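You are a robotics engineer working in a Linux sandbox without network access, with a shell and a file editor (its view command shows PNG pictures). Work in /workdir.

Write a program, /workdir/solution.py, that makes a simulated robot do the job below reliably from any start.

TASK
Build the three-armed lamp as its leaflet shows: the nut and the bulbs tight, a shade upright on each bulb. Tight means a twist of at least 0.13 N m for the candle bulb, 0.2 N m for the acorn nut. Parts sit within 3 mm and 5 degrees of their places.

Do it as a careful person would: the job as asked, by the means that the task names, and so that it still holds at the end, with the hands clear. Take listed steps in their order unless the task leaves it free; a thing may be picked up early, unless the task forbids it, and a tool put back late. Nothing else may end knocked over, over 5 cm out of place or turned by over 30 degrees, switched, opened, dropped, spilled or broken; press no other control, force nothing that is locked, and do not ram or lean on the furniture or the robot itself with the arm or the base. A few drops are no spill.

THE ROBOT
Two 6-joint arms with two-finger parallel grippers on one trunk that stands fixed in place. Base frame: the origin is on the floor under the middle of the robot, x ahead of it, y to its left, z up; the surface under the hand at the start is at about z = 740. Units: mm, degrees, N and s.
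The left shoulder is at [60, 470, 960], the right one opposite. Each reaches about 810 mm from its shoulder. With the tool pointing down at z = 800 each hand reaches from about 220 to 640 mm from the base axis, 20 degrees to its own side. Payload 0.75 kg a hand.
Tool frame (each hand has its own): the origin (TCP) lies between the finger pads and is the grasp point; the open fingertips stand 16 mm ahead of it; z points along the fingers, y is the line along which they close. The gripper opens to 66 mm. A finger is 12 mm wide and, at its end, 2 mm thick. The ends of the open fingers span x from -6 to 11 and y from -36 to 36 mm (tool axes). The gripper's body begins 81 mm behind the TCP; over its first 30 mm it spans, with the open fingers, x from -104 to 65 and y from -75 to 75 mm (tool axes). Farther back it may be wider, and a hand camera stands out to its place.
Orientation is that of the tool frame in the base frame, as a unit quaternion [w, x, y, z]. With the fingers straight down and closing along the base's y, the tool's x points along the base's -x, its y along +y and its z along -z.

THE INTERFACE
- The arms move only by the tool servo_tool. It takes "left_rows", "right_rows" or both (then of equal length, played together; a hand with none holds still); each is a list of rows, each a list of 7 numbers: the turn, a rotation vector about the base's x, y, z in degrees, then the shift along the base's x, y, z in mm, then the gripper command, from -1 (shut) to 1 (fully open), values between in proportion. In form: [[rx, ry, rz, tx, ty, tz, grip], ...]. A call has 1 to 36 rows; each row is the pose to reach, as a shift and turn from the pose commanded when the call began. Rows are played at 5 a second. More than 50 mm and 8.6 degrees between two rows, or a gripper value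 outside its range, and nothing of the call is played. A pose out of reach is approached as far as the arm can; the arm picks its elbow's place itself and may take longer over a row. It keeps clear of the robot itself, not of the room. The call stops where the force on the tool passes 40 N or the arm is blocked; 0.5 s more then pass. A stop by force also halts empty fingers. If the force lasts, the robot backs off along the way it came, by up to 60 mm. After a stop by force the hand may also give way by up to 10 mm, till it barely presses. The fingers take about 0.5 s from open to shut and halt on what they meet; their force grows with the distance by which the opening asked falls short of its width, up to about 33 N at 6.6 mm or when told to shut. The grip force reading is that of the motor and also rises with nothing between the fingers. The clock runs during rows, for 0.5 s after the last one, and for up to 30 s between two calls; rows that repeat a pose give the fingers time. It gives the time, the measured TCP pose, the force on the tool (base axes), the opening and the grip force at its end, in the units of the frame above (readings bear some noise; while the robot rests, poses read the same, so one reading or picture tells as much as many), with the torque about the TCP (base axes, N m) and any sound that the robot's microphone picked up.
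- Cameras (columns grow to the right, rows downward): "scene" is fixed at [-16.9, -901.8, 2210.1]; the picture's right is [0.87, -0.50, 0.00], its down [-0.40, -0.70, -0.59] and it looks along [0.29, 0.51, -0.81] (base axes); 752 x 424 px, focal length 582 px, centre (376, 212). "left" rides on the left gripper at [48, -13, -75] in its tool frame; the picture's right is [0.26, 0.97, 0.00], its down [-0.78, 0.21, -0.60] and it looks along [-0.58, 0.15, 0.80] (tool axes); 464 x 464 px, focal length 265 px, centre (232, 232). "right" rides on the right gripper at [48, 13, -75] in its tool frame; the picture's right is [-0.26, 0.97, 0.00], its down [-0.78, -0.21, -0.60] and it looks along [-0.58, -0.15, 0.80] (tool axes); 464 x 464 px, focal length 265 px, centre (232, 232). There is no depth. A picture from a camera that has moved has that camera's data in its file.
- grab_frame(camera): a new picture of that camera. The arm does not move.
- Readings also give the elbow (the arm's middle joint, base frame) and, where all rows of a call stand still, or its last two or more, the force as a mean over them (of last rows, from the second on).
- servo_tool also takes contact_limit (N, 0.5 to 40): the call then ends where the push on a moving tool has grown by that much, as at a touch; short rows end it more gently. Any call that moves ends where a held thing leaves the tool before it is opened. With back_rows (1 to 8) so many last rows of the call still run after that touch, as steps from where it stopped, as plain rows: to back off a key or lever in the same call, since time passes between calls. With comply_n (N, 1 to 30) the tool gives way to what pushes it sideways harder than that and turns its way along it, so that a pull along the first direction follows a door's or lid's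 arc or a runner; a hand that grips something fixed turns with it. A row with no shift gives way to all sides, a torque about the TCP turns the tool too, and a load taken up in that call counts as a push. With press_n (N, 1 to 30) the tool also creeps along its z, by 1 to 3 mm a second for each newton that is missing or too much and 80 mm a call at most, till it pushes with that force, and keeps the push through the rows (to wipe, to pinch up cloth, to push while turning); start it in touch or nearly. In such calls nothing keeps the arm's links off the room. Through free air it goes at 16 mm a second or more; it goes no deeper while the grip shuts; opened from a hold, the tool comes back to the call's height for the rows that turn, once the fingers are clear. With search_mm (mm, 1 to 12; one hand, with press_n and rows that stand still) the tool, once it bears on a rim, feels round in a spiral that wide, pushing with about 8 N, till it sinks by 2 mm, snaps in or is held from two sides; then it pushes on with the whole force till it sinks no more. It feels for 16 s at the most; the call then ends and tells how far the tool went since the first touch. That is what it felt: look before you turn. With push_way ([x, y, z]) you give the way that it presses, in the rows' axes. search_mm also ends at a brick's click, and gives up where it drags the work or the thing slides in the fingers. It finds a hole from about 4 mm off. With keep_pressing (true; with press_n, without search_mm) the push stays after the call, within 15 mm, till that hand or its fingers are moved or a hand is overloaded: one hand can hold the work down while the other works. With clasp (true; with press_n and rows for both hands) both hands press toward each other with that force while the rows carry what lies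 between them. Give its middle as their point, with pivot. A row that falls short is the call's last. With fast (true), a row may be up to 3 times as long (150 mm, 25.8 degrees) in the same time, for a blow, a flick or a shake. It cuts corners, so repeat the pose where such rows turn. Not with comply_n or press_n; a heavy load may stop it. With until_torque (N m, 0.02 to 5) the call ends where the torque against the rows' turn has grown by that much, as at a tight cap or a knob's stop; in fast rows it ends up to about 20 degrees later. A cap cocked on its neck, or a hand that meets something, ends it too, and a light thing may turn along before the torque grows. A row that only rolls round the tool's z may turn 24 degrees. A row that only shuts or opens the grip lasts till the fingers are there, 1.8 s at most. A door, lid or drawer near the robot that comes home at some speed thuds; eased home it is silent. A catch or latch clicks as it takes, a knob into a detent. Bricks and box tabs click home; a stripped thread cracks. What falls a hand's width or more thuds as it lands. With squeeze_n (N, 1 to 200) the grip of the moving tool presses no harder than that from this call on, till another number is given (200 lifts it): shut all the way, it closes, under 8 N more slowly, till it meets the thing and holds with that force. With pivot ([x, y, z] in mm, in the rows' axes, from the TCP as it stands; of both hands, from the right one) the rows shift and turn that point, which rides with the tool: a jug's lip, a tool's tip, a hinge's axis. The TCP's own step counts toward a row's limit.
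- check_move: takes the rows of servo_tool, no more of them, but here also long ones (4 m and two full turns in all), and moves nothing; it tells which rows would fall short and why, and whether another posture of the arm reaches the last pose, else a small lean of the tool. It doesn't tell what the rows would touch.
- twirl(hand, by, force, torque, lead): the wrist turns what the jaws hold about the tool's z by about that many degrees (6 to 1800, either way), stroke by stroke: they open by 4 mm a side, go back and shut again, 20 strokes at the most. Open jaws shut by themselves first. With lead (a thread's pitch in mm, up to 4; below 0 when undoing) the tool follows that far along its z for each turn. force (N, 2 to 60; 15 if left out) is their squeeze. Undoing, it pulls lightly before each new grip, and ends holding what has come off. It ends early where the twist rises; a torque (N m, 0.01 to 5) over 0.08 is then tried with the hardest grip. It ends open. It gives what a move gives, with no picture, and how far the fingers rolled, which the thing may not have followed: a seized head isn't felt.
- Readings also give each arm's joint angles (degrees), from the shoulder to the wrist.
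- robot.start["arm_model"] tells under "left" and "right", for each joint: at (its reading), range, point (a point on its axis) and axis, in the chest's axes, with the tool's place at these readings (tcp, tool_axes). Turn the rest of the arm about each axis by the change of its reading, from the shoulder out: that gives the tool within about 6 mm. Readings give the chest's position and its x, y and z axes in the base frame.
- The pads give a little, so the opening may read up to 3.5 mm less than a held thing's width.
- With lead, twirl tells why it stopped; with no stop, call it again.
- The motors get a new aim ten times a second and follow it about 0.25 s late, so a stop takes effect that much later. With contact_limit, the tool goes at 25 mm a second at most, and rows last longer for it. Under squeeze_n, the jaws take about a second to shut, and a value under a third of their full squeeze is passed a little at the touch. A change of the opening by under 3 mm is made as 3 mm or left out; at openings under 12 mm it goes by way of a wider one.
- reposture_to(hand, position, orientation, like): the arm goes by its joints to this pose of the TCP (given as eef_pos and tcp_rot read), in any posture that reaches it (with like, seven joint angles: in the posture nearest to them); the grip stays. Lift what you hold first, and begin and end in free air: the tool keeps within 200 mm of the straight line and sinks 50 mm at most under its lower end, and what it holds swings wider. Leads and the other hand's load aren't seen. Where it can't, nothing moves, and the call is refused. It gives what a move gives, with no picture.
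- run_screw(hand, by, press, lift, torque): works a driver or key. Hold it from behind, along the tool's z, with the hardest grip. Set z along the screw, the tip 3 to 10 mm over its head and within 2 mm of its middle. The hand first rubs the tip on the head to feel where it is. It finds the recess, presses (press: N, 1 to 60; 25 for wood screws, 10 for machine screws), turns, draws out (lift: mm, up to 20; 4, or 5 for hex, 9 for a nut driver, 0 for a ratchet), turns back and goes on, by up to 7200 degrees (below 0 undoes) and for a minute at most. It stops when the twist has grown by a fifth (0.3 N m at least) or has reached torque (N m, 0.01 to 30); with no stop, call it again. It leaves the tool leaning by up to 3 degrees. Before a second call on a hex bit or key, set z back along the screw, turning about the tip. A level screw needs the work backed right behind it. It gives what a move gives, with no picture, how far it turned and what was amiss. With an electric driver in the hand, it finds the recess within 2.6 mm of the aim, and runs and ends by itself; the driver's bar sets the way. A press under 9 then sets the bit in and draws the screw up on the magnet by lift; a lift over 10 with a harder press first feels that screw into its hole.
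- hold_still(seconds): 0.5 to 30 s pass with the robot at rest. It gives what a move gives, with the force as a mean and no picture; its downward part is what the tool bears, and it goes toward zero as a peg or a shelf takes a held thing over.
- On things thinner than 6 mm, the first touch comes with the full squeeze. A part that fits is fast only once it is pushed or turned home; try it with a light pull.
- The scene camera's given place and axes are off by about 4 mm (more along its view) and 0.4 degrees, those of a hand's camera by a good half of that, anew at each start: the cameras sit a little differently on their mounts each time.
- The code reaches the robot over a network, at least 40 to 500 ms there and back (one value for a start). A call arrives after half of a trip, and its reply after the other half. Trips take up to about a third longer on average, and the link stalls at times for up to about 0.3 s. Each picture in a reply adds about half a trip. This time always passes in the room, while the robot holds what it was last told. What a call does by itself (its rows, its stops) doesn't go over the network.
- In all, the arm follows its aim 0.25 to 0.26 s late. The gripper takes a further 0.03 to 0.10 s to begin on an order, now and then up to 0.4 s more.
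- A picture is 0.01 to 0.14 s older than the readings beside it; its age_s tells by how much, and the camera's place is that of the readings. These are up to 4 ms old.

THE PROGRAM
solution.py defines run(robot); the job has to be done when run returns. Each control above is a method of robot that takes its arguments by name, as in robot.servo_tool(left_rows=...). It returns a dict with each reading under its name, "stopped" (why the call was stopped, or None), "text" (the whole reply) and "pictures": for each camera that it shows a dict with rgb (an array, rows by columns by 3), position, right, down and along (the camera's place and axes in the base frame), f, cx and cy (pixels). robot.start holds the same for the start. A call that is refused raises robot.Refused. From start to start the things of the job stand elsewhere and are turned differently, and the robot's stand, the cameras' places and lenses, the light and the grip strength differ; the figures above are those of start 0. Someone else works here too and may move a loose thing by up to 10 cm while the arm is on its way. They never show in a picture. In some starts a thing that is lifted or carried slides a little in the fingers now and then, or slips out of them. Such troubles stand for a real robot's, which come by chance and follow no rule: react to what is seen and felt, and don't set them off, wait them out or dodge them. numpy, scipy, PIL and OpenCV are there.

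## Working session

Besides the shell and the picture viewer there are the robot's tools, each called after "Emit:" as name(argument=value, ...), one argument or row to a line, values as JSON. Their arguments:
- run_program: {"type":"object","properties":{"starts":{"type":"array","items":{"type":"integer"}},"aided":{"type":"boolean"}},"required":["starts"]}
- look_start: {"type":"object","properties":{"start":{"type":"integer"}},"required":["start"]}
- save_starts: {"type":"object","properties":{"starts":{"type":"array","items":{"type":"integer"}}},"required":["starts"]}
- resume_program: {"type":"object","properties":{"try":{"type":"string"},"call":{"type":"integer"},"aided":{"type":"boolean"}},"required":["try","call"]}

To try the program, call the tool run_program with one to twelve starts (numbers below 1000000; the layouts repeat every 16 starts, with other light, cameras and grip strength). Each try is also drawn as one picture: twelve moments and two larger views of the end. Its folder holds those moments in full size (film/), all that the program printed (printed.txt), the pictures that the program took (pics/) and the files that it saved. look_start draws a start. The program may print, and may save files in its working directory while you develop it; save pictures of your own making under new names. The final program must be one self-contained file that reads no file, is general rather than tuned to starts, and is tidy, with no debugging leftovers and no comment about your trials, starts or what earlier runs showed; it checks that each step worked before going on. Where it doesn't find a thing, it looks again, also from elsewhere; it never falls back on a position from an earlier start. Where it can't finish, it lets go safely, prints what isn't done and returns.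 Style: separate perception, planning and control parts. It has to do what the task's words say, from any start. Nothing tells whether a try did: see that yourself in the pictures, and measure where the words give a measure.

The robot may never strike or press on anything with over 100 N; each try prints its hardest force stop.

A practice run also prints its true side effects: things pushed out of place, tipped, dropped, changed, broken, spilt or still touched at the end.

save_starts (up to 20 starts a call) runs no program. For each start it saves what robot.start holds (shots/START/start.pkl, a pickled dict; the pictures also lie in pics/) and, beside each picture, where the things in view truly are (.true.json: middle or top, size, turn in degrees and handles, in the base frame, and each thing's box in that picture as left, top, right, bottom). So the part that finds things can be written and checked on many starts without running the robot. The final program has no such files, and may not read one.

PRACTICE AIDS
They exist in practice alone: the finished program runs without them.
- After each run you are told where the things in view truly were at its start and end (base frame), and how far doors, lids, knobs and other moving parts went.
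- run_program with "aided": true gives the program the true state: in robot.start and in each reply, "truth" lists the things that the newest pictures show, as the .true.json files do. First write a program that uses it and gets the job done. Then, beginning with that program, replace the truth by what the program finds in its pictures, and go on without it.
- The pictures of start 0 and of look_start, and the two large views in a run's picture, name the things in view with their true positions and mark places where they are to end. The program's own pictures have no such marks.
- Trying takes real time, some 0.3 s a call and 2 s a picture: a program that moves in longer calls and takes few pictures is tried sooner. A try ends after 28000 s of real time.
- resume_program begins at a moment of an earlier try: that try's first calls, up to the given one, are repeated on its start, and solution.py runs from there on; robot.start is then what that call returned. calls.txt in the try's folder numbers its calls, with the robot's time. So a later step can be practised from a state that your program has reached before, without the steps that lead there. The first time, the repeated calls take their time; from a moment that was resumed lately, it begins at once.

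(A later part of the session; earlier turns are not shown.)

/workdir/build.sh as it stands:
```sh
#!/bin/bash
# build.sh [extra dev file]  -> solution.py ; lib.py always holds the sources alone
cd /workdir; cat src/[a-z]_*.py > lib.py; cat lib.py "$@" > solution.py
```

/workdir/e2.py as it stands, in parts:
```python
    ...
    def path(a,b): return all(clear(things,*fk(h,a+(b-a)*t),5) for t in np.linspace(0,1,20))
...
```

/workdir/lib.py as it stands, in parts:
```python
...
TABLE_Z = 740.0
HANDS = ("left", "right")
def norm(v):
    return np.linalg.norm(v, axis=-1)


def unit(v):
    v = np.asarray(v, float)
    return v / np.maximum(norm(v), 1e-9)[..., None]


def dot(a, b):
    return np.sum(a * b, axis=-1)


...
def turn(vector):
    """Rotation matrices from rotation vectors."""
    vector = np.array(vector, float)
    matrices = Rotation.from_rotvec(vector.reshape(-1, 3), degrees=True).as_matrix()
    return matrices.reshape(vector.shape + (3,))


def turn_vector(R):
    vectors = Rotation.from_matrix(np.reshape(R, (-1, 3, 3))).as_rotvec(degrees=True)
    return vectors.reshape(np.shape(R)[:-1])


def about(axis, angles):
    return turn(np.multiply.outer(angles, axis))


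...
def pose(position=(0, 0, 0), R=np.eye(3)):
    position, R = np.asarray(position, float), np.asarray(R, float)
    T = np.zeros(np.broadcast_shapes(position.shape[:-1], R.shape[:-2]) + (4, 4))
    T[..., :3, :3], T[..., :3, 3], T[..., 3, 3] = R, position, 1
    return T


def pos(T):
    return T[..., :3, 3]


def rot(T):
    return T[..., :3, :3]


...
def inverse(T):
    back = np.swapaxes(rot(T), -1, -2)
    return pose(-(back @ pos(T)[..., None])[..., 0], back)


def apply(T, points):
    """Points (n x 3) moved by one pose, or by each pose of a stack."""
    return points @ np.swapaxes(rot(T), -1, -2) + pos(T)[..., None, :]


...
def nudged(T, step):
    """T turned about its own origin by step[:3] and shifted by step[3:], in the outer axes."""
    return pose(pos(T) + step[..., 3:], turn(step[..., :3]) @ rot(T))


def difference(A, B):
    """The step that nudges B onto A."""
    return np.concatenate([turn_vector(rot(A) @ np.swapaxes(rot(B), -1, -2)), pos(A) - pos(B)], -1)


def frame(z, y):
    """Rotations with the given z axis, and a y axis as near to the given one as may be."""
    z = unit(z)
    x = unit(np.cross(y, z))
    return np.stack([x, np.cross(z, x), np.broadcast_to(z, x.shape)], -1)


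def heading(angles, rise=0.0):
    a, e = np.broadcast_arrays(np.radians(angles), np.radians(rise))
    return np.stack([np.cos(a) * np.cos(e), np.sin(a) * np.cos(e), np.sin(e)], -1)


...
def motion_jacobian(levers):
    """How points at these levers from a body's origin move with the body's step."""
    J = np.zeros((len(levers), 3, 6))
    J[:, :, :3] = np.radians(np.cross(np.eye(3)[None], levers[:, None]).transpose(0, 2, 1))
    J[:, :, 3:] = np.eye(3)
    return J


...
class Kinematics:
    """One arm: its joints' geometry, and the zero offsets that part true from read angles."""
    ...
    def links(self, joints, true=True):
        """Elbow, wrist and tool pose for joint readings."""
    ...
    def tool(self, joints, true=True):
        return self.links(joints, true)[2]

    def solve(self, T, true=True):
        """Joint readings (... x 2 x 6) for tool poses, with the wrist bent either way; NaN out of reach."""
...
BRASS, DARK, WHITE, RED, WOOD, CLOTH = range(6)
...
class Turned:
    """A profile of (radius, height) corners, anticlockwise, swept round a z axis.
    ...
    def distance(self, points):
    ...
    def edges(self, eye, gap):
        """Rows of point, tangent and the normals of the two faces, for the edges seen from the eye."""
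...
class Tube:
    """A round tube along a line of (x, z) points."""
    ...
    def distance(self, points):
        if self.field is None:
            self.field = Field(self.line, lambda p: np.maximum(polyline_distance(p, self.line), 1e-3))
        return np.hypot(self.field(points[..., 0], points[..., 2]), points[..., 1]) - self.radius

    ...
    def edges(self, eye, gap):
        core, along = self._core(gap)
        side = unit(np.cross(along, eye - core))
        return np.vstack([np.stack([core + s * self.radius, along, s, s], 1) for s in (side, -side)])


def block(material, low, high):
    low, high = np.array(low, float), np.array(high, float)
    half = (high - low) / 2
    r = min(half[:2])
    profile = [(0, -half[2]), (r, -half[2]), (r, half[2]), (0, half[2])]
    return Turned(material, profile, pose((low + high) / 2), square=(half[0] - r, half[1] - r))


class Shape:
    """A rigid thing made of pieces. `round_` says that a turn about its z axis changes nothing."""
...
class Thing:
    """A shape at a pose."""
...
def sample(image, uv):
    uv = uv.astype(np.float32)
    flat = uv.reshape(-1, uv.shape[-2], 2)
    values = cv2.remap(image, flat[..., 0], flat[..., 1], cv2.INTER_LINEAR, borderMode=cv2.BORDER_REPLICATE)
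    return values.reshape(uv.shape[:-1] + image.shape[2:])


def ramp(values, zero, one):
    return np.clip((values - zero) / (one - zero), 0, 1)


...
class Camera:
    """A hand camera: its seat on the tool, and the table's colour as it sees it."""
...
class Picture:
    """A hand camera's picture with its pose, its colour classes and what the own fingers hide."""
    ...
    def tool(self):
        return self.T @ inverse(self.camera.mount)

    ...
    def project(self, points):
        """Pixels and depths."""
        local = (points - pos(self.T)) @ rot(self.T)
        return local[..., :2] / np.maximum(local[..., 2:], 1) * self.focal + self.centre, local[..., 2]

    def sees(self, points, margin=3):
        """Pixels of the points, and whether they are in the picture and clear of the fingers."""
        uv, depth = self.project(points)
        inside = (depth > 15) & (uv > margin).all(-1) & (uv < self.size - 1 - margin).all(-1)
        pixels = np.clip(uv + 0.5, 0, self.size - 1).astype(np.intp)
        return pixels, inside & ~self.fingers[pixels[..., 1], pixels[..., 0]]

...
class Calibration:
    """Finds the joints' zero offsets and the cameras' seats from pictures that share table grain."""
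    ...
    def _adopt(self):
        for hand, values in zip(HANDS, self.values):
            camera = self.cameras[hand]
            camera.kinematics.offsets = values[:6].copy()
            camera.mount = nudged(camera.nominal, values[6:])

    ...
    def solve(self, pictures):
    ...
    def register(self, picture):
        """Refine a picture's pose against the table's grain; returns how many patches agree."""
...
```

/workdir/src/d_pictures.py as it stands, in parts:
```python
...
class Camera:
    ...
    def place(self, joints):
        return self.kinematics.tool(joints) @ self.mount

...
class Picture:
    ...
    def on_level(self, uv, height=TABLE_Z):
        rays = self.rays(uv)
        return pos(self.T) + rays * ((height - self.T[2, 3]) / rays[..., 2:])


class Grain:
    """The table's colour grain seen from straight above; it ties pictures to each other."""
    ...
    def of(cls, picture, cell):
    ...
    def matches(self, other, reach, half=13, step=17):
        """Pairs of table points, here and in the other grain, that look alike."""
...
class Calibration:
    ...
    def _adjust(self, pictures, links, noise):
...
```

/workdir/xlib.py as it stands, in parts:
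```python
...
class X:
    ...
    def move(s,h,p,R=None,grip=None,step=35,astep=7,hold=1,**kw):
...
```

```bash
cd /workdir; cat > src/e_fitting.py <<'E'


# ======================================================================================
# Perception: fitting a shape's edges to pictures
# ======================================================================================

SIGHT_STEPS = np.cumsum(np.linspace(1.2, 5.5, 44)) + 0.8


def hidden(points, eye, things):
    """Which points the things hide from the eye."""
    sight = eye - points
    reach = np.minimum(SIGHT_STEPS, norm(sight)[:, None] - 10)
    samples = points[:, None] + unit(sight)[:, None] * reach[..., None]
    blocked = np.zeros(len(points), bool)
    for thing in things:
        along = np.clip(dot(thing.middle - points, unit(sight)), 0, SIGHT_STEPS[-1])
        near = (norm(points + unit(sight) * along[:, None] - thing.middle) < thing.shape.radius) & ~blocked
        if near.any():
            blocked[near] = thing.distance(samples[near], 1).min(1) < -0.35
    return blocked


class Sighting:
    """The edges that a thing should show in one picture, and where the picture has them."""

    def __init__(self, thing, picture, others=(), carrier=np.eye(4)):
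        self.picture, self.carrier = picture, carrier
        placed = Thing(thing.shape, carrier @ thing.T)
        eye = apply(inverse(placed.T), pos(picture.T)[None])[0]
        gap = max(1.5, 4.5 * norm(eye - thing.shape.middle) / picture.focal)
        columns = thing.shape.edges(eye, gap)
        points = apply(placed.T, columns[0])
        keep = picture.sees(points, 6)[1] & (points[:, 2] > TABLE_Z - 3)
        keep[keep] = ~hidden(points[keep], pos(picture.T), [placed, *others])
        self.points, self.tangents, self.outward, self.outline, self.materials = (c[keep] for c in columns)
        self.targets = self.normals = self.strength = None

    def search(self, T, reach):
        """Look across each edge, up to `reach` pixels, for the step in colour that suits it best."""
        picture, T = self.picture, self.carrier @ T
        uv, along, out = (picture.project(apply(T, self.points + d))[0] for d in (0, self.tangents * 0.2, self.outward * 0.2))
        along = unit(along - uv)
        normals = along[:, ::-1] * [1, -1]
        normals *= np.where(dot(normals, out - uv) < 0, -1, 1)[:, None]
        offsets = np.arange(-2 * np.ceil(reach) - 6, 2 * np.ceil(reach) + 7) / 2
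        lines = uv[:, None] + normals[:, None] * offsets[:, None]
        colour = sum(sample(picture.colour, lines + along[:, None] * s) for s in (-1.2, 0, 1.2)) / 3
        slope = norm(np.gradient(colour, axis=1)) * 2
        contrast = norm(np.gradient(np.log(colour + 12), axis=1)) * 2
        own = np.zeros(lines.shape[:2], np.float32)
        for material in np.unique(self.materials):
            rows = self.materials == material
            own[rows] = sample(np.ascontiguousarray(picture.classes[..., material]), lines[rows])
        inner, outer = np.roll(own, 4, 1), np.roll(own, -4, 1)
        score = contrast / (contrast + 0.12) * (0.25 + 0.75 * inner)
        score *= np.where(self.outline[:, None], 1 - 0.45 * outer, 0.8)
        score *= (slope >= np.roll(slope, 1, 1)) & (slope > np.roll(slope, -1, 1)) & (np.abs(offsets) <= reach)
        best = np.clip((score * np.exp(-(offsets / reach) ** 2)).argmax(1), 1, len(offsets) - 2)
        rows = np.arange(len(uv))
        before, peak, after = (slope[rows, best + k] for k in (-1, 0, 1))
        found = offsets[best] + np.clip((after - before) / np.maximum(2 * peak - before - after, 1e-6), -1, 1) / 4
        self.normals, self.targets = normals, dot(uv, normals) + found
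        self.strength = ramp(score[rows, best], 0.08, 0.4)

    def residuals(self, T):
        """Pixel gaps, and how they change as the edge points move."""
        picture = self.picture
        points = apply(self.carrier @ T, self.points)
        uv, depth = picture.project(points)
        slant = dot(self.normals, uv - picture.centre)[:, None]
        gradient = np.hstack([self.normals * picture.focal, -slant]) / np.maximum(depth, 1)[:, None] @ rot(picture.T).T
        return dot(uv, self.normals) - self.targets, gradient, points


class Fit:
    """A fitted pose, with the share of expected edges that were found and the pose's covariance."""

    def __init__(self, T, shares, counts, covariance):
        self.T, self.shares, self.counts, self.covariance = T, np.array(shares), np.array(counts), covariance
        self.share = float(self.shares @ self.counts / max(self.counts.sum(), 1))


def fit_pose(thing, pictures, others=(), slack=(6.0, 6.0), reaches=(10, 6, 3.5, 2, 2), carriers=None):
    """Fit a thing to pictures. `slack` is the doubt in its turn and place: two or six numbers.

    With `carriers`, the thing's pose counts from a frame that stood at these poses for the pictures.
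    """
    slack = np.repeat(slack, 6 // len(slack)) ** -2.0
    carriers = [np.eye(4)] * len(pictures) if carriers is None else carriers
    start, T = thing.T @ pose(thing.shape.middle), thing.T
    sightings, H = [], np.diag(slack)
    for stage, reach in enumerate(reaches):
        if stage % 2 == 0 and (stage < len(reaches) - 1 or not stage):
            sightings = [Sighting(Thing(thing.shape, T), p, others, c) for p, c in zip(pictures, carriers)]
        usable = [s for s in sightings if len(s.points) > 5]
        for sighting in usable:
            sighting.search(T, reach)
        for scale in (reach / 2.5, reach / 4, reach / 4):
            centred = T @ pose(thing.shape.middle)
            H, g = np.diag(slack), slack * difference(centred, start)
            for s in usable:
                gaps, gradient, points = s.residuals(T)
                levers = apply(inverse(s.carrier), points) - pos(centred)
                J = np.einsum("ni,nij->nj", gradient @ rot(s.carrier), motion_jacobian(levers))
                weights = s.strength / (scale ** 2 + gaps ** 2) / 4
                H, g = H + J.T @ (J * weights[:, None]), g + J.T @ (gaps * weights)
            T = nudged(centred, -np.linalg.solve(H, g)) @ pose(-thing.shape.middle)
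    shares = [float(np.mean(s.strength * ramp(np.abs(s.residuals(T)[0]), 1.6, 0.8))) if len(s.points) > 5 else 0.0
              for s in sightings]
    return Fit(T, shares, [len(s.points) for s in sightings], np.linalg.inv(H))
E
./build.sh; cat > dev/dv.py <<'E'
import sys;sys.path.insert(0,'/workdir')
from lib import *
import lib,pickle,time
from scipy.spatial import cKDTree
np.set_printoptions(precision=2,suppress=True,linewidth=170)
def load(run):
    L=pickle.load(open(f'/workdir/runs/{run}/log.pkl','rb'));Ts,vals=pickle.load(open(f'/workdir/runs/{run}/cal.pkl','rb'))
    cams={h:Camera(h,Kinematics(h)) for h in HANDS};c=Calibration(cams);c.values=vals;c._adopt()
    P=[Picture(cams[l['hand']],l['pic'],l['q'],l.get('opening',66)) for l in L]
    for p,T in zip(P,Ts):p.T=T
    return L,P
def plane(p,T,x0,x1,z0,z1,s=4,grid=10):
    xs=np.arange(x0,x1,1/s);zs=np.arange(z1,z0,-1/s);xx,zz=np.meshgrid(xs,zs)
    uv=p.project(apply(T,np.stack([xx,0*xx,zz],-1).reshape(-1,3)))[0].reshape(*xx.shape,2).astype(np.float32)
    im=cv2.remap(p.rgb,uv[...,0],uv[...,1],cv2.INTER_CUBIC)
    for x in range(int(np.ceil(x0/grid))*grid,int(x1),grid):
        im[::4,int((x-x0)*s)]=(0,255,255);cv2.putText(im,str(x),(int((x-x0)*s)-6,10),0,0.35,(0,255,0))
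    for z in range(int(np.floor(z1/grid))*grid,int(z0),-grid):
        im[int((z1-z)*s),::4]=(0,255,255);cv2.putText(im,str(z),(0,int((z1-z)*s)+4),0,0.35,(0,255,0))
    return im
def facing(p,c):
    d=unit((np.array(c)-pos(p.T))*[1,1,0]);return pose(c,frame(Z,d))
def sheet(ims,cols,out='/workdir/v/a.png'):
    h=max(i.shape[0] for i in ims);w=max(i.shape[1] for i in ims);W=np.zeros((((len(ims)+cols-1)//cols)*h,cols*w,3),np.uint8)
    for k,i in enumerate(ims):W[(k//cols)*h:(k//cols)*h+i.shape[0],(k%cols)*w:(k%cols)*w+i.shape[1]]=i
    cv2.imwrite(out,W[...,::-1])
def overlay(p,things,size=400,focus=None,radius=None,others=(),label=''):
    focus=things[0].middle if focus is None else focus;radius=radius or things[0].shape.radius
    c,d=p.project(np.array(focus));h=np.clip(radius/max(d,20)*p.focal*1.1,15,232);s=-size/2/h
    M=np.array([[s,0,size/2-s*c[0]],[0,s,size/2-s*c[1]]]);im=cv2.warpAffine(p.rgb,M,(size,size),flags=cv2.INTER_CUBIC)
    for t in things:
        S=Sighting(t,p,[o for o in [*things,*others] if o is not t])
        if len(S.points)<2:continue
        S.search(t.T,2);r=S.residuals(t.T)[0];ok=(abs(r)<1)&(S.strength>0.4)
        for (u,v),k in zip(p.project(apply(t.T,S.points))[0]*s+M[:,2],ok):cv2.circle(im,(int(u*8),int(v*8)),9,(0,255,0) if k else (255,0,0),-1,cv2.LINE_AA,3)
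    cv2.putText(im,label,(2,12),0,0.45,(255,255,0))
    return im
def fit_shape(make,par,insts,reaches=(5,3,2,1.5,1.5),sig=3.0,fixed=()):
    """insts: list of [T, pictures, slack6]"""
    names=[k for k in par if k not in fixed];p0=dict(par);n=len(names)
    for reach in reaches:
        sh=make(**par);var=[make(**{**par,k:par[k]+0.01}) for k in names];N=n+6*len(insts)
        rows=[]
        for a,(T,pics,slack) in enumerate(insts):
            for p in pics:
                S=Sighting(Thing(sh,T),p)
                if len(S.points)<6:continue
                S.search(T,reach);r,gr,pts=S.residuals(T);J=np.zeros((len(r),N))
                J[:,n+6*a:n+6*a+6]=np.einsum('ni,nij->nj',gr,motion_jacobian(pts-pos(T)))
                eye=apply(inverse(T),pos(p.T)[None])[0];gap=max(1.5,4.5*norm(eye-sh.middle)/p.focal)
                for k,v in enumerate(var):
                    q=v.edges(eye,gap)[0];d,i=cKDTree(q).query(S.points);dv=(q[i]-S.points)*(d<0.1)[:,None]/0.01
                    J[:,k]=dot(gr,dv@rot(T).T)
                rows.append((J,r,S.strength))
        J,r,st=(np.concatenate(x) for x in zip(*rows));x=np.zeros(N)
        pw=np.r_[np.full(n,sig**-2.),np.concatenate([np.array(i[2],float)**-2 for i in insts])]
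        off=np.r_[[par[k]-p0[k] for k in names],np.zeros(N-n)]
        for it in range(6):
            e=r+J@x;w=st/((reach/3.5)**2+e**2)/4;H=J.T@(J*w[:,None])+np.diag(pw);x=x-np.linalg.solve(H,J.T@(w*e)+pw*(x+off))
        for k,name in enumerate(names):par[name]+=x[k]
        for a,i in enumerate(insts):i[0]=nudged(i[0],x[n+6*a:n+6*a+6])
    sd=np.sqrt(np.diag(np.linalg.inv(H)))
    print(', '.join(f'{k}={par[k]:.2f}({s:.2f})' for k,s in zip(names,sd)),'inl',round(float(np.mean((abs(e)<1)*st)),2))
    for i in insts:print('  ',pos(i[0]),turn_vector(rot(i[0])))
    return make(**par)
E
cat > t.py <<'E'
from dev.dv import *
L,P=load('004_start4')
ims=[plane(P[i],facing(P[i],[420,50,740]),-80,80,-10,145,3.6) for i in(56,57,40)]
for i,z in((1,97),(7,97),(5,97)):ims.append(plane(P[i],pose([420,50,740+z],frame(X,-Z)),-40,40,-40,40,7))
sheet(ims,3)
E
python3 t.py
```

```text
(no output)
```

View /workdir/v/a.png

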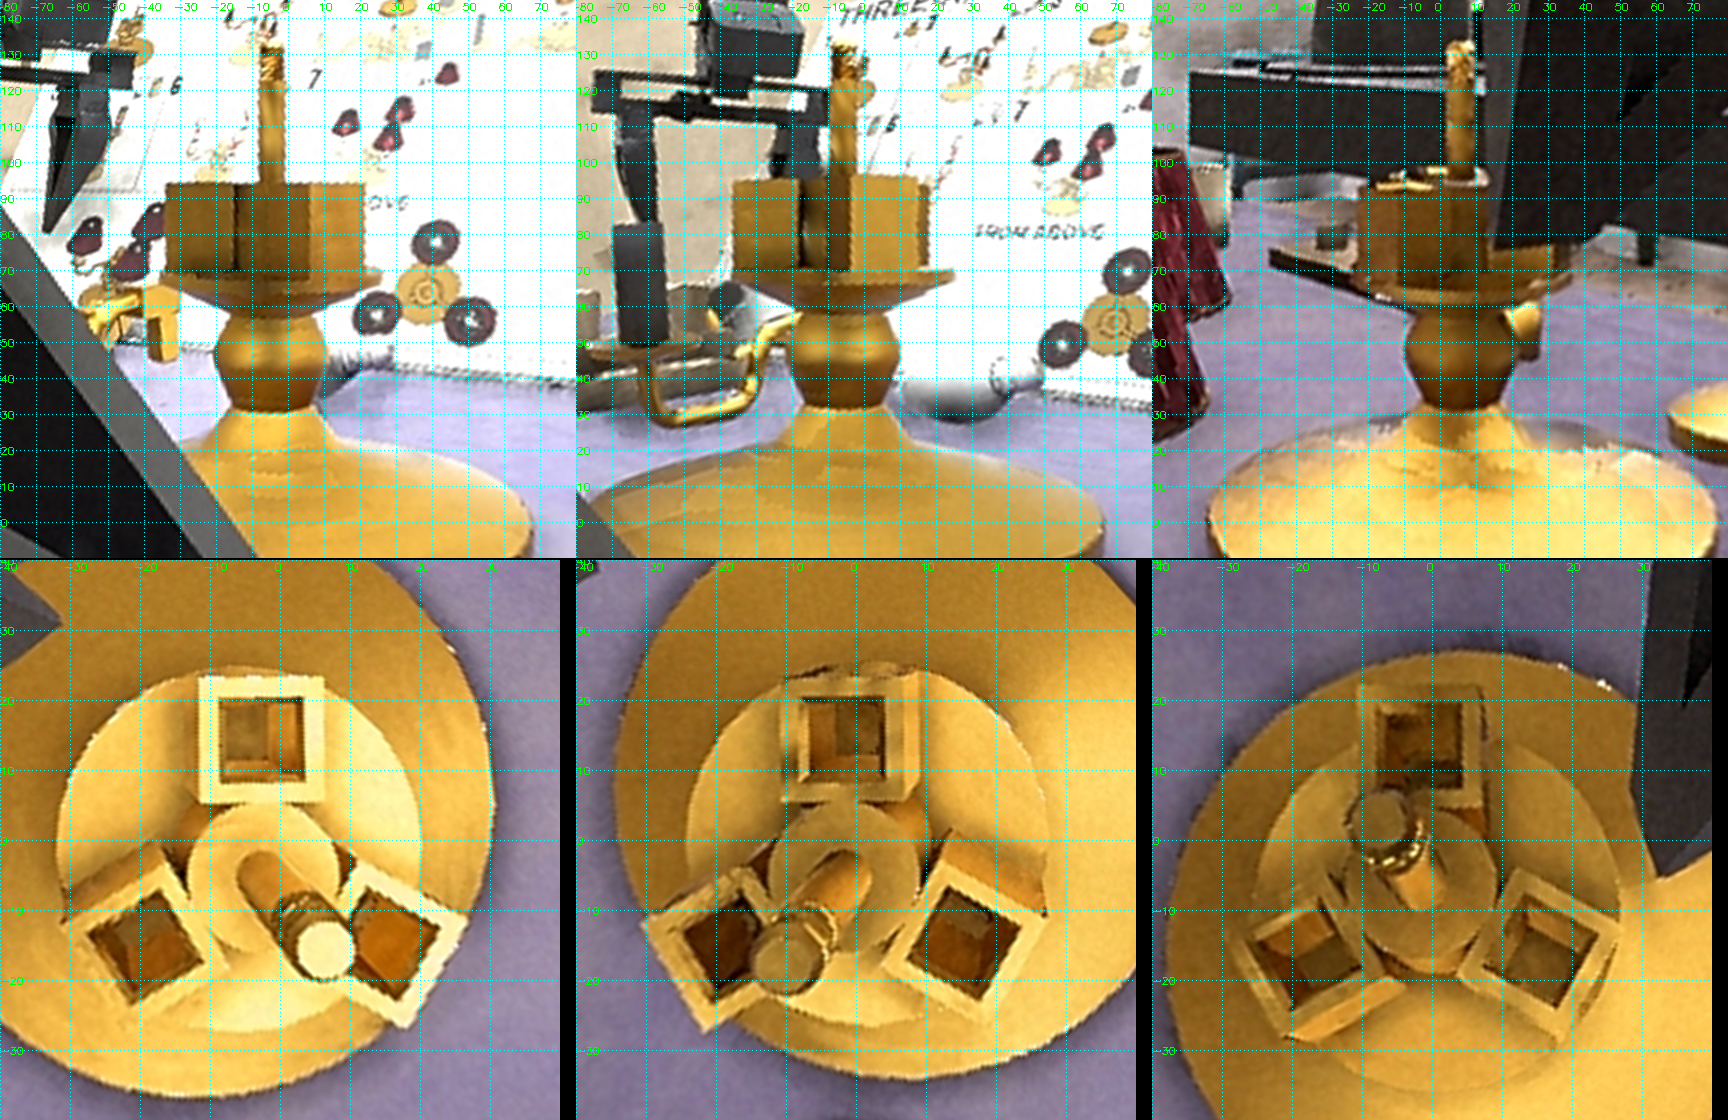

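```bash
cd /workdir; cat > t.py <<'E'
from dev.dv import *
L,P=load('004_start4')
def column(R=70,h0=5,r1=45,z1=12,r2=22,z2=17.5,r3=16,z3=22,r4=11,z4=32,r5=15.5,z5=46,r6=14.5,z6=52,r7=10.5,z7=58,rd=30,zd0=67,zd=69,rh=11,zt=95,rs=3.7,rt=4,zth=121,zs=133,c=20,so=9,sm=6,si=5.3,ch=1.2):
    body=Turned(BRASS,[(0,0),(R,0),(R,h0),(r1,z1),(r2,z2),(r3,z3),(r4,z4),(r5,z5),(r6,z6),(r7,z7),(rd,zd0),(rd,zd),(rh,zd),(rh,zt),(rs,zt),(rs,zth-1),(rt,zth),(rt,zs),(0,zs)])
    return Shape('column',[body]+[Turned(BRASS,[(0,zd),(so,zd),(so,zt),(sm,zt),(si,zt-ch),(si,zd+3),(0,zd+3)],pose(heading(a)*c,about(Z,a)),(0,0)) for a in(0,120,240)])
import inspect
defs=lambda f:{k:float(v.default) for k,v in inspect.signature(f).parameters.items()}
T=pose([414,52,740]);I=[[T,[P[i] for i in list(range(17))+[40,41,56,57,58]],[1,1,3,3,3,3]]]
sh=fit_shape(column,defs(column),I,fixed=('zth','z1','z2','z3'))
ims=[overlay(P[i],[Thing(sh,I[0][0])],450,I[0][0][:3,3]+[0,0,80],r) for i,r in((1,45),(9,50),(16,60),(57,80))]
for i in(20,21):ims.append(plane(P[i],pose([394,426,752],frame(X,-Z)),-75,75,-75,75,3))
for i in(40,41):ims.append(plane(P[i],pose([496,184,740],about(Z,162)),-75,75,-20,110,3))
sheet(ims,4)
E
python3 t.py
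```

```text
R=69.18(0.02), h0=6.67(0.10), r1=45.81(2.14), r2=24.88(0.84), r3=18.99(0.28), r4=11.15(0.14), z4=34.17(0.19), r5=16.14(0.27), z5=46.50(0.86), r6=15.56(0.44), z6=50.44(1.14), r7=10.98(0.39), z7=58.86(0.20), rd=30.89(0.02), zd0=67.82(0.11), zd=70.75(0.10), rh=10.95(0.03), zt=94.70(0.09), rs=3.91(0.03), rt=3.90(0.04), zs=131.35(0.13), c=19.96(0.02), so=9.04(0.01), sm=6.26(0.02), si=4.70(0.06), ch=8.28(0.76) inl 0.85
   [414.21  52.36 739.91] [0.14 0.01 0.71]
```

View /workdir/v/a.png

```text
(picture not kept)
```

```bash
cd /workdir
cat > dev/fitk2.py <<'E'
from dev.dv import *
from scipy.optimize import least_squares
L,P=load('004_start4')
cams={h:[p.camera for p in P if p.camera.hand==h][0] for h in HANDS}
c=Calibration(cams);c.values=pickle.load(open('runs/004_start4/cal.pkl','rb'))[1];c.grain=1
Calibration.PLAY=np.array([1,1,1,4,4,4.]);c.solve(P)
pickle.dump([(p.camera.hand,p.joints,p.T,c.register(p)) for p in P],open('runs/004_start4/free.pkl','wb'))
E
python3 -m dev.fitk2; cat > dev/fitk3.py <<'E'
from dev.dv import *
from scipy.optimize import least_squares
D=[d for d in pickle.load(open(sys.argv[1],'rb')) if d[3]>=8]
def fk(h,q,v):
    k=Kinematics(h);k.offsets=v['off'];k.UPPER=k.UPPER+[v['len'][0],0,v['len'][1]];k.FORE=k.FORE+v['len'][2];k.shoulder=k.shoulder+v['base']
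    def U(q):
        e,w,T=Kinematics(h).links(q);return (0.4*e[:,2]+0.45*(e[:,2]+w[:,2])+0.9*(w[:,2]+90*T[:,2,2]-15*T[:,2,0]))*9.81/1000
    g=np.stack([-(U(q+0.01*e)-U(q-0.01*e))/0.02*57.3 for e in np.eye(6)],1)
    T=k.tool(q+g*v['sag'])
    T=pose(k.shoulder,turn([*v['btilt'],0]))@pose(-k.shoulder)@T
    return T@nudged(Camera(h,k).nominal,v['mount'])
SZ=dict(off=(6,4),mount=(6,np.array([.3,.3,.3,2,2,2])),len=(3,5),base=(3,8),sag=(6,1),btilt=(2,1))
def run(use,scale=None):
    def un(x):
        o={};i=4
        for h in HANDS:
            o[h]={}
            for k,(n,s) in SZ.items():
                o[h][k]=x[i:i+n]*s if k in use else np.zeros(n);i+=n
        return o
    def res(x):
        o=un(x);r=[]
        for h in HANDS:
            q=np.array([d[1] for d in D if d[0]==h]);T=np.array([d[2] for d in D if d[0]==h]);s=x[0]/100
            T=pose([450+x[1],x[2],740],about(Z,x[3]))@pose((pos(T)-[450,0,740])*(1+s),rot(T))
            r.append(difference(T,fk(h,q,o[h]))/[.07,.07,.07,.35,.35,.35])
        return np.r_[np.vstack(r).ravel(),x[4:],x[1:3]/20]
    x=np.zeros(4+2*sum(n for n,s in SZ.values()));r=least_squares(res,x,loss='soft_l1');o=un(r.x)
    print(use,'cost',round(r.cost,1),'sim',r.x[:4])
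    for h in HANDS:print('   ',{k:o[h][k] for k in use})
for use in(['off','mount'],['off','mount','sag'],['off','mount','len'],['off','mount','base'],['off','mount','btilt'],list(SZ)):run(use)
E
python3 -m dev.fitk3 runs/004_start4/free.pkl | sed 's/array//g'
```

```text
['off', 'mount'] cost 465.0 sim [-0.04 -0.02  0.25  0.03]
    {'off': ([-0.95,  0.19, -0.28,  0.76,  3.63, -1.42]), 'mount': ([ 0.08,  0.14, -0.02,  1.2 ,  1.5 ,  0.19])}
    {'off': ([ 0.47, -0.01,  0.33,  0.12, -0.27,  2.16]), 'mount': ([-0.23,  0.21, -0.  ,  1.31,  1.13,  2.85])}
['off', 'mount', 'sag'] cost 450.1 sim [-0.05 -0.01  0.29  0.03]
    {'off': ([-0.95,  0.29, -0.33,  0.76,  3.61, -1.42]), 'mount': ([ 0.08,  0.13, -0.02,  1.18,  1.53,  0.12]), 'sag': ([ 0.  , -0.01,  0.01,  0.11, -0.07,  0.14])}
    {'off': ([ 0.48, -0.25,  0.18,  0.12, -0.33,  2.19]), 'mount': ([-0.22,  0.22, -0.  ,  1.41,  1.14,  2.9 ]), 'sag': ([ 0.  ,  0.03,  0.05, -0.21, -0.22, -0.03])}
['off', 'mount', 'len'] cost 404.2 sim [-0.17 -1.52  0.49  0.05]
    {'off': ([-0.86,  0.19, -0.28,  0.78,  3.6 , -1.32]), 'mount': ([ 0.07,  0.16, -0.02,  1.25,  1.51, -0.39]), 'len': ([-0.14, -1.47, -0.78])}
    {'off': ([ 0.61,  0.19,  0.05,  0.15, -0.21,  2.25]), 'mount': ([-0.24,  0.21, -0.  ,  1.53,  1.15,  2.56]), 'len': ([-0.2 , -1.22, -1.29])}
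['off', 'mount', 'base'] cost 404.3 sim [ 0.18 -0.16  0.71  0.07]
    {'off': ([-0.88,  0.14, -0.28,  0.78,  3.65, -1.31]), 'mount': ([ 0.07,  0.16, -0.02,  1.42,  1.47, -0.06]), 'base': ([-0.09,  1.69, -0.27])}
    {'off': ([ 0.64,  0.16,  0.07,  0.16, -0.2 ,  2.25]), 'mount': ([-0.24,  0.21, -0.  ,  1.68,  1.2 ,  3.1 ]), 'base': ([ 0.12, -1.81,  0.75])}
['off', 'mount', 'btilt'] cost 364.3 sim [-0.06 -0.12  0.22 -0.03]
    {'off': ([-0.92,  0.11, -0.36,  0.6 ,  3.64, -1.39]), 'mount': ([ 0.06,  0.15, -0.02,  1.19,  1.57,  0.13]), 'btilt': ([-0.1 ,  0.21])}
    {'off': ([ 0.5 ,  0.18,  0.39,  0.33, -0.35,  2.18]), 'mount': ([-0.24,  0.17, -0.  ,  1.34,  1.2 ,  2.86]), 'btilt': ([-0.02, -0.36])}
['off', 'mount', 'len', 'base', 'sag', 'btilt'] cost 288.1 sim [-1.08 -4.73  0.16 -0.07]
    {'off': ([-0.75,  0.05, -0.25,  0.63,  3.63, -1.27]), 'mount': ([ 0.06,  0.16, -0.02,  0.82,  1.63, -1.73]), 'len': ([-0.5 , -3.66, -4.19]), 'base': ([ 1.24, -4.05, -3.07]), 'sag': ([-0.  , -0.  , -0.02,  0.01, -0.03,  0.14]), 'btilt': ([-0.08,  0.21])}
    {'off': ([ 0.57,  0.34,  0.21,  0.37, -0.3 ,  2.26]), 'mount': ([-0.25,  0.18, -0.  ,  0.98,  1.04,  1.63]), 'len': ([-0.58, -3.94, -3.15]), 'base': ([-0.49,  4.01, -1.19]), 'sag': ([-0.  ,  0.01, -0.01,  0.07,  0.08, -0.18]), 'btilt': ([ 0.01, -0.4 ])}
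```

```bash
cd /workdir; cat > t.py <<'E'
from dev.dv import *
import inspect
L,P=load('004_start4')
gr=[Grain.of(p,1.5) for p in P];links=[]
for i,j in itertools.combinations(range(len(P)),2):
    m=gr[i].matches(gr[j],4)
    if len(m)>=3:links.append((i,j,P[i].project(m[:,0])[0],P[j].project(m[:,1])[0]))
cams={h:[p.camera for p in P if p.camera.hand==h][0] for h in HANDS};vals=pickle.load(open('runs/004_start4/cal.pkl','rb'))[1];T0=[p.T for p in P]
for k1,fs,dc in((0,1,0),(0.01,1,0),(-0.01,1,0),(0,1.01,0),(0,0.99,0),(0,1,1),(0,1,-1)):
    c=Calibration(cams);c.values=vals.copy();c._adopt()
    for p,T in zip(P,T0):p.T=T
    def w(u):
        d=(u-231.5-dc)/265.1;return 231.5+265.1*fs*d*(1+k1*dot(d,d)[:,None])
    l2=[(i,j,w(a),w(b)) for i,j,a,b in links];c._adjust(P,l2,0.6)
    e=np.concatenate([norm(P[i].on_level(a)-P[j].on_level(b)) for i,j,a,b in l2])
    E=np.array([difference(p.T,p.camera.place(p.joints)) for p in P])
    print(k1,fs,dc,round(np.log1p((e/0.6)**2).sum()/2),round(np.log1p((E/Calibration.PLAY)**2/6).sum()*3),c.values[:,9:].ravel())
L,P=load('004_start4')
defs=lambda f:{k:float(v.default) for k,v in inspect.signature(f).parameters.items()}
def sleeve(ro=13.7,ri=10.3,h=48):return Shape('s',[Turned(WHITE,[(ri,0),(ro,0),(ro,h),(ri,h),(ri,0)])])
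I=[[pose([289,-348,740]),P[59:67],[.01,.01,.01,3,3,1]]];fit_shape(sleeve,defs(sleeve),I,(8,5,3,2,1.5))
def shade(rb=52,hb=3.5,r0=50.5,r1=28,rt=29.5,ht=71.5,h=75,ri=25):
    return Shape('s',[Turned(RED,[(r0-3,hb),(r0,hb),(r1,ht),(r1-3,ht),(r0-3,hb)]),Turned(WOOD,[(rb-3,0),(rb,0),(rb,hb),(rb-3,hb),(rb-3,0)]),Turned(WOOD,[(ri,ht),(rt,ht),(rt,h),(ri,h),(ri,ht)])])
J=[[pose([469,-105,740]),P[67:77],[.01,.01,.01,3,3,1]]];sh=fit_shape(shade,defs(shade),J,(8,5,3,2,1.5))
def nut(r0=11,r1=13,z1=8,r2=13,z2=17,r3=9,z3=27,r4=1.5,h=36,ri=4.5):return Shape('s',[Turned(BRASS,[(0,14),(ri,14),(ri,0),(r0,0),(r1,z1),(r2,z2),(r3,z3),(r4,h),(0,h)])])
K=[[pose([308,-56,753],about(Z,-46)@about(X,90))@pose([0,0,-18]),P[47:59],[3,3,3,3,3,1]]]
ims=[overlay(P[i],[Thing(nut(),K[0][0])],300) for i in(47,55,57)]+[overlay(P[i],[Thing(sh,J[0][0])],300) for i in(69,71,75)]
sheet(ims,6)
E
python3 t.py
```

```text
0 1 0 5404 165 [1.36 1.45 0.06 1.44 1.   3.35]
0.01 1 0 5880 217 [0.84 1.43 1.05 1.19 0.79 4.12]
-0.01 1 0 6205 197 [ 1.9   1.48 -0.96  1.68  1.11  3.07]
0 1.01 0 5699 204 [-0.12  1.94  1.47  0.46  0.77  4.44]
0 0.99 0 5487 178 [ 2.85  0.97 -1.43  2.42  1.26  2.22]
0 1 1 5617 179 [ 1.29  2.02 -0.44  1.23  1.3   3.2 ]
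0 1 -1 5473 173 [1.42 0.89 0.54 1.66 0.71 3.46]
ro=14.02(0.03), ri=10.73(0.04), h=47.47(0.15) inl 0.85
   [ 289.59 -348.35  740.15] [ 0.  0. -0.]
rb=51.69(0.02), hb=2.25(0.14), r0=48.84(0.03), r1=30.69(0.04), rt=27.92(0.03), ht=71.00(0.14), h=73.34(0.14), ri=25.27(0.03) inl 0.55
   [ 470.1  -102.97  741.16] [-0.   -0.01 -0.  ]
```

View /workdir/v/a.png

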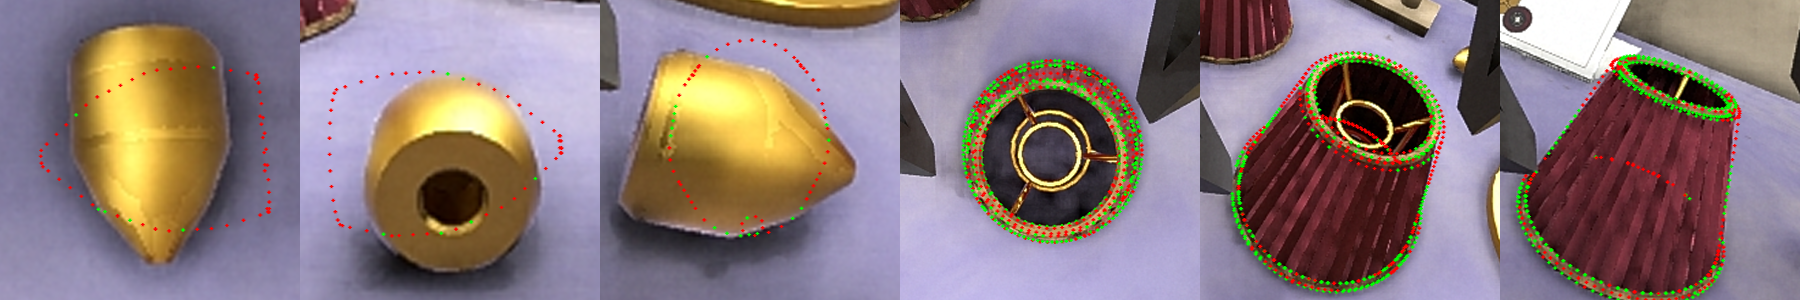

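```bash
cd /workdir; cat >> dev/dv.py <<'E'
import inspect
defs=lambda f:{k:float(v.default) for k,v in inspect.signature(f).parameters.items()}
def near_pics(P,c,dmax=230,n=12):
    o=[(norm(pos(p.T)-c),i) for i,p in enumerate(P) if p.sees(np.array([c],float),40)[1][0] and norm(pos(p.T)-c)<dmax]
    return [i for d,i in sorted(o)[:n]]
E
cat > t.py <<'E'
from dev.dv import *
L,P=load('004_start4')
def arm(pw=5,pl=20,pc=4,pz=2,bx0=-6,bx1=16,by=6.5,bh=15,tz=8,x1=27,x2=33,z2=2,x3=42,z3=-19,x4=50,z4=-25,x5=82,z5=-25,x6=91,z6=-16,tr=4,hx=91,zp0=2,zp1=8,zp2=11,rp=23,rh=10,ri=7.2,zh=58):
    return Shape('arm',[Turned(BRASS,[(0,-pl),(pc,-pl),(pw,-pl+pz),(pw,0),(0,0)],square=(0,0)),block(BRASS,[bx0,-by,0],[bx1,by,bh]),
      Tube(BRASS,[(bx1,tz),(x1,tz),(x2,z2),(x3,z3),(x4,z4),(x5,z5),(x6,z6),(hx,zp0)],tr),
      Turned(BRASS,[(0,zp0),(5,zp0),(rp,zp1),(rp,zp2),(0,zp2)],pose([hx,0,0])),Turned(DARK,[(rh,zp2),(rh,zh),(ri,zh),(ri,zh-18),(0,zh-18)],pose([hx,0,0]))])
G=pose([150,-480,0],about(Z,0.65))@pose([-150,480,0])
T1=G@pose([502,182,783],about(Z,162)@about(Y,3))@pose([-54,0,-14])
A=arm();t=Thing(A,T1);f=fit_pose(t,P[32:44],slack=(8,8),reaches=(20,12,8,5,3,2,2));print(f.share)
best=None
for yaw in range(0,360,30):
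  for s in(1,-1):
    T=G@pose([394,426,756],about(Z,yaw)@about(X,105*s))@pose([-54,0,-14]);g=fit_pose(Thing(A,T),[P[i] for i in(17,20,21,23)],slack=(15,10),reaches=(25,14,8,5,3,2,2))
    if best is None or g.share>best.share:best=g
print(best.share)
I=[[f.T,P[32:44],[3]*6],[best.T,P[17:28],[3]*6]]
par=defs(arm);A=fit_shape(arm,par,I,(6,4,3,2,1.5,1.5),fixed=('pc','pz'))
ims=[overlay(P[i],[Thing(A,I[k][0])],440) for k,i in((0,33),(0,40),(1,20),(1,23))]
pickle.dump(par,open('dev/arm.pkl','wb'))
for c,z in(([318,166,757],757),([307,63,748],750)):
    c=apply(G,np.array([c],float))[0];ii=near_pics(P,c);print(ii,[round(pos(P[i].T)[2]) for i in ii])
    for i in ii[:2]:ims.append(plane(P[i],pose(c,frame(np.cross(unit(c-pos(P[i].T)),Y),unit(c-pos(P[i].T)))),-55,55,-55,55,4))
sheet(ims,4)
E
python3 t.py
```

```text
0.7123144309045327
0.16799439747047545
pw=5.03(0.06), pl=18.77(0.18), bx0=-6.61(0.11), bx1=15.39(0.11), by=6.56(0.05), bh=15.02(0.14), tz=8.20(0.21), x1=28.15(0.75), x2=35.43(0.30), z2=3.40(0.59), x3=43.50(0.43), z3=-18.01(0.86), x4=51.64(0.74), z4=-25.27(0.30), x5=80.69(0.38), z5=-25.04(0.27), x6=90.16(0.21), z6=-15.30(0.45), tr=4.22(0.03), hx=89.98(0.10), zp0=2.52(0.42), zp1=9.23(0.21), zp2=9.42(0.20), rp=23.02(0.03), rh=10.34(0.03), ri=7.20(0.06), zh=56.26(0.19) inl 0.48
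   [545.87 168.81 773.85] [ -5.64   0.37 162.59]
   [327.03 415.5  762.12] [84.42 25.68 22.32]
[] []
[50, 51, 52, 53] [893, 883, 883, 882]
```

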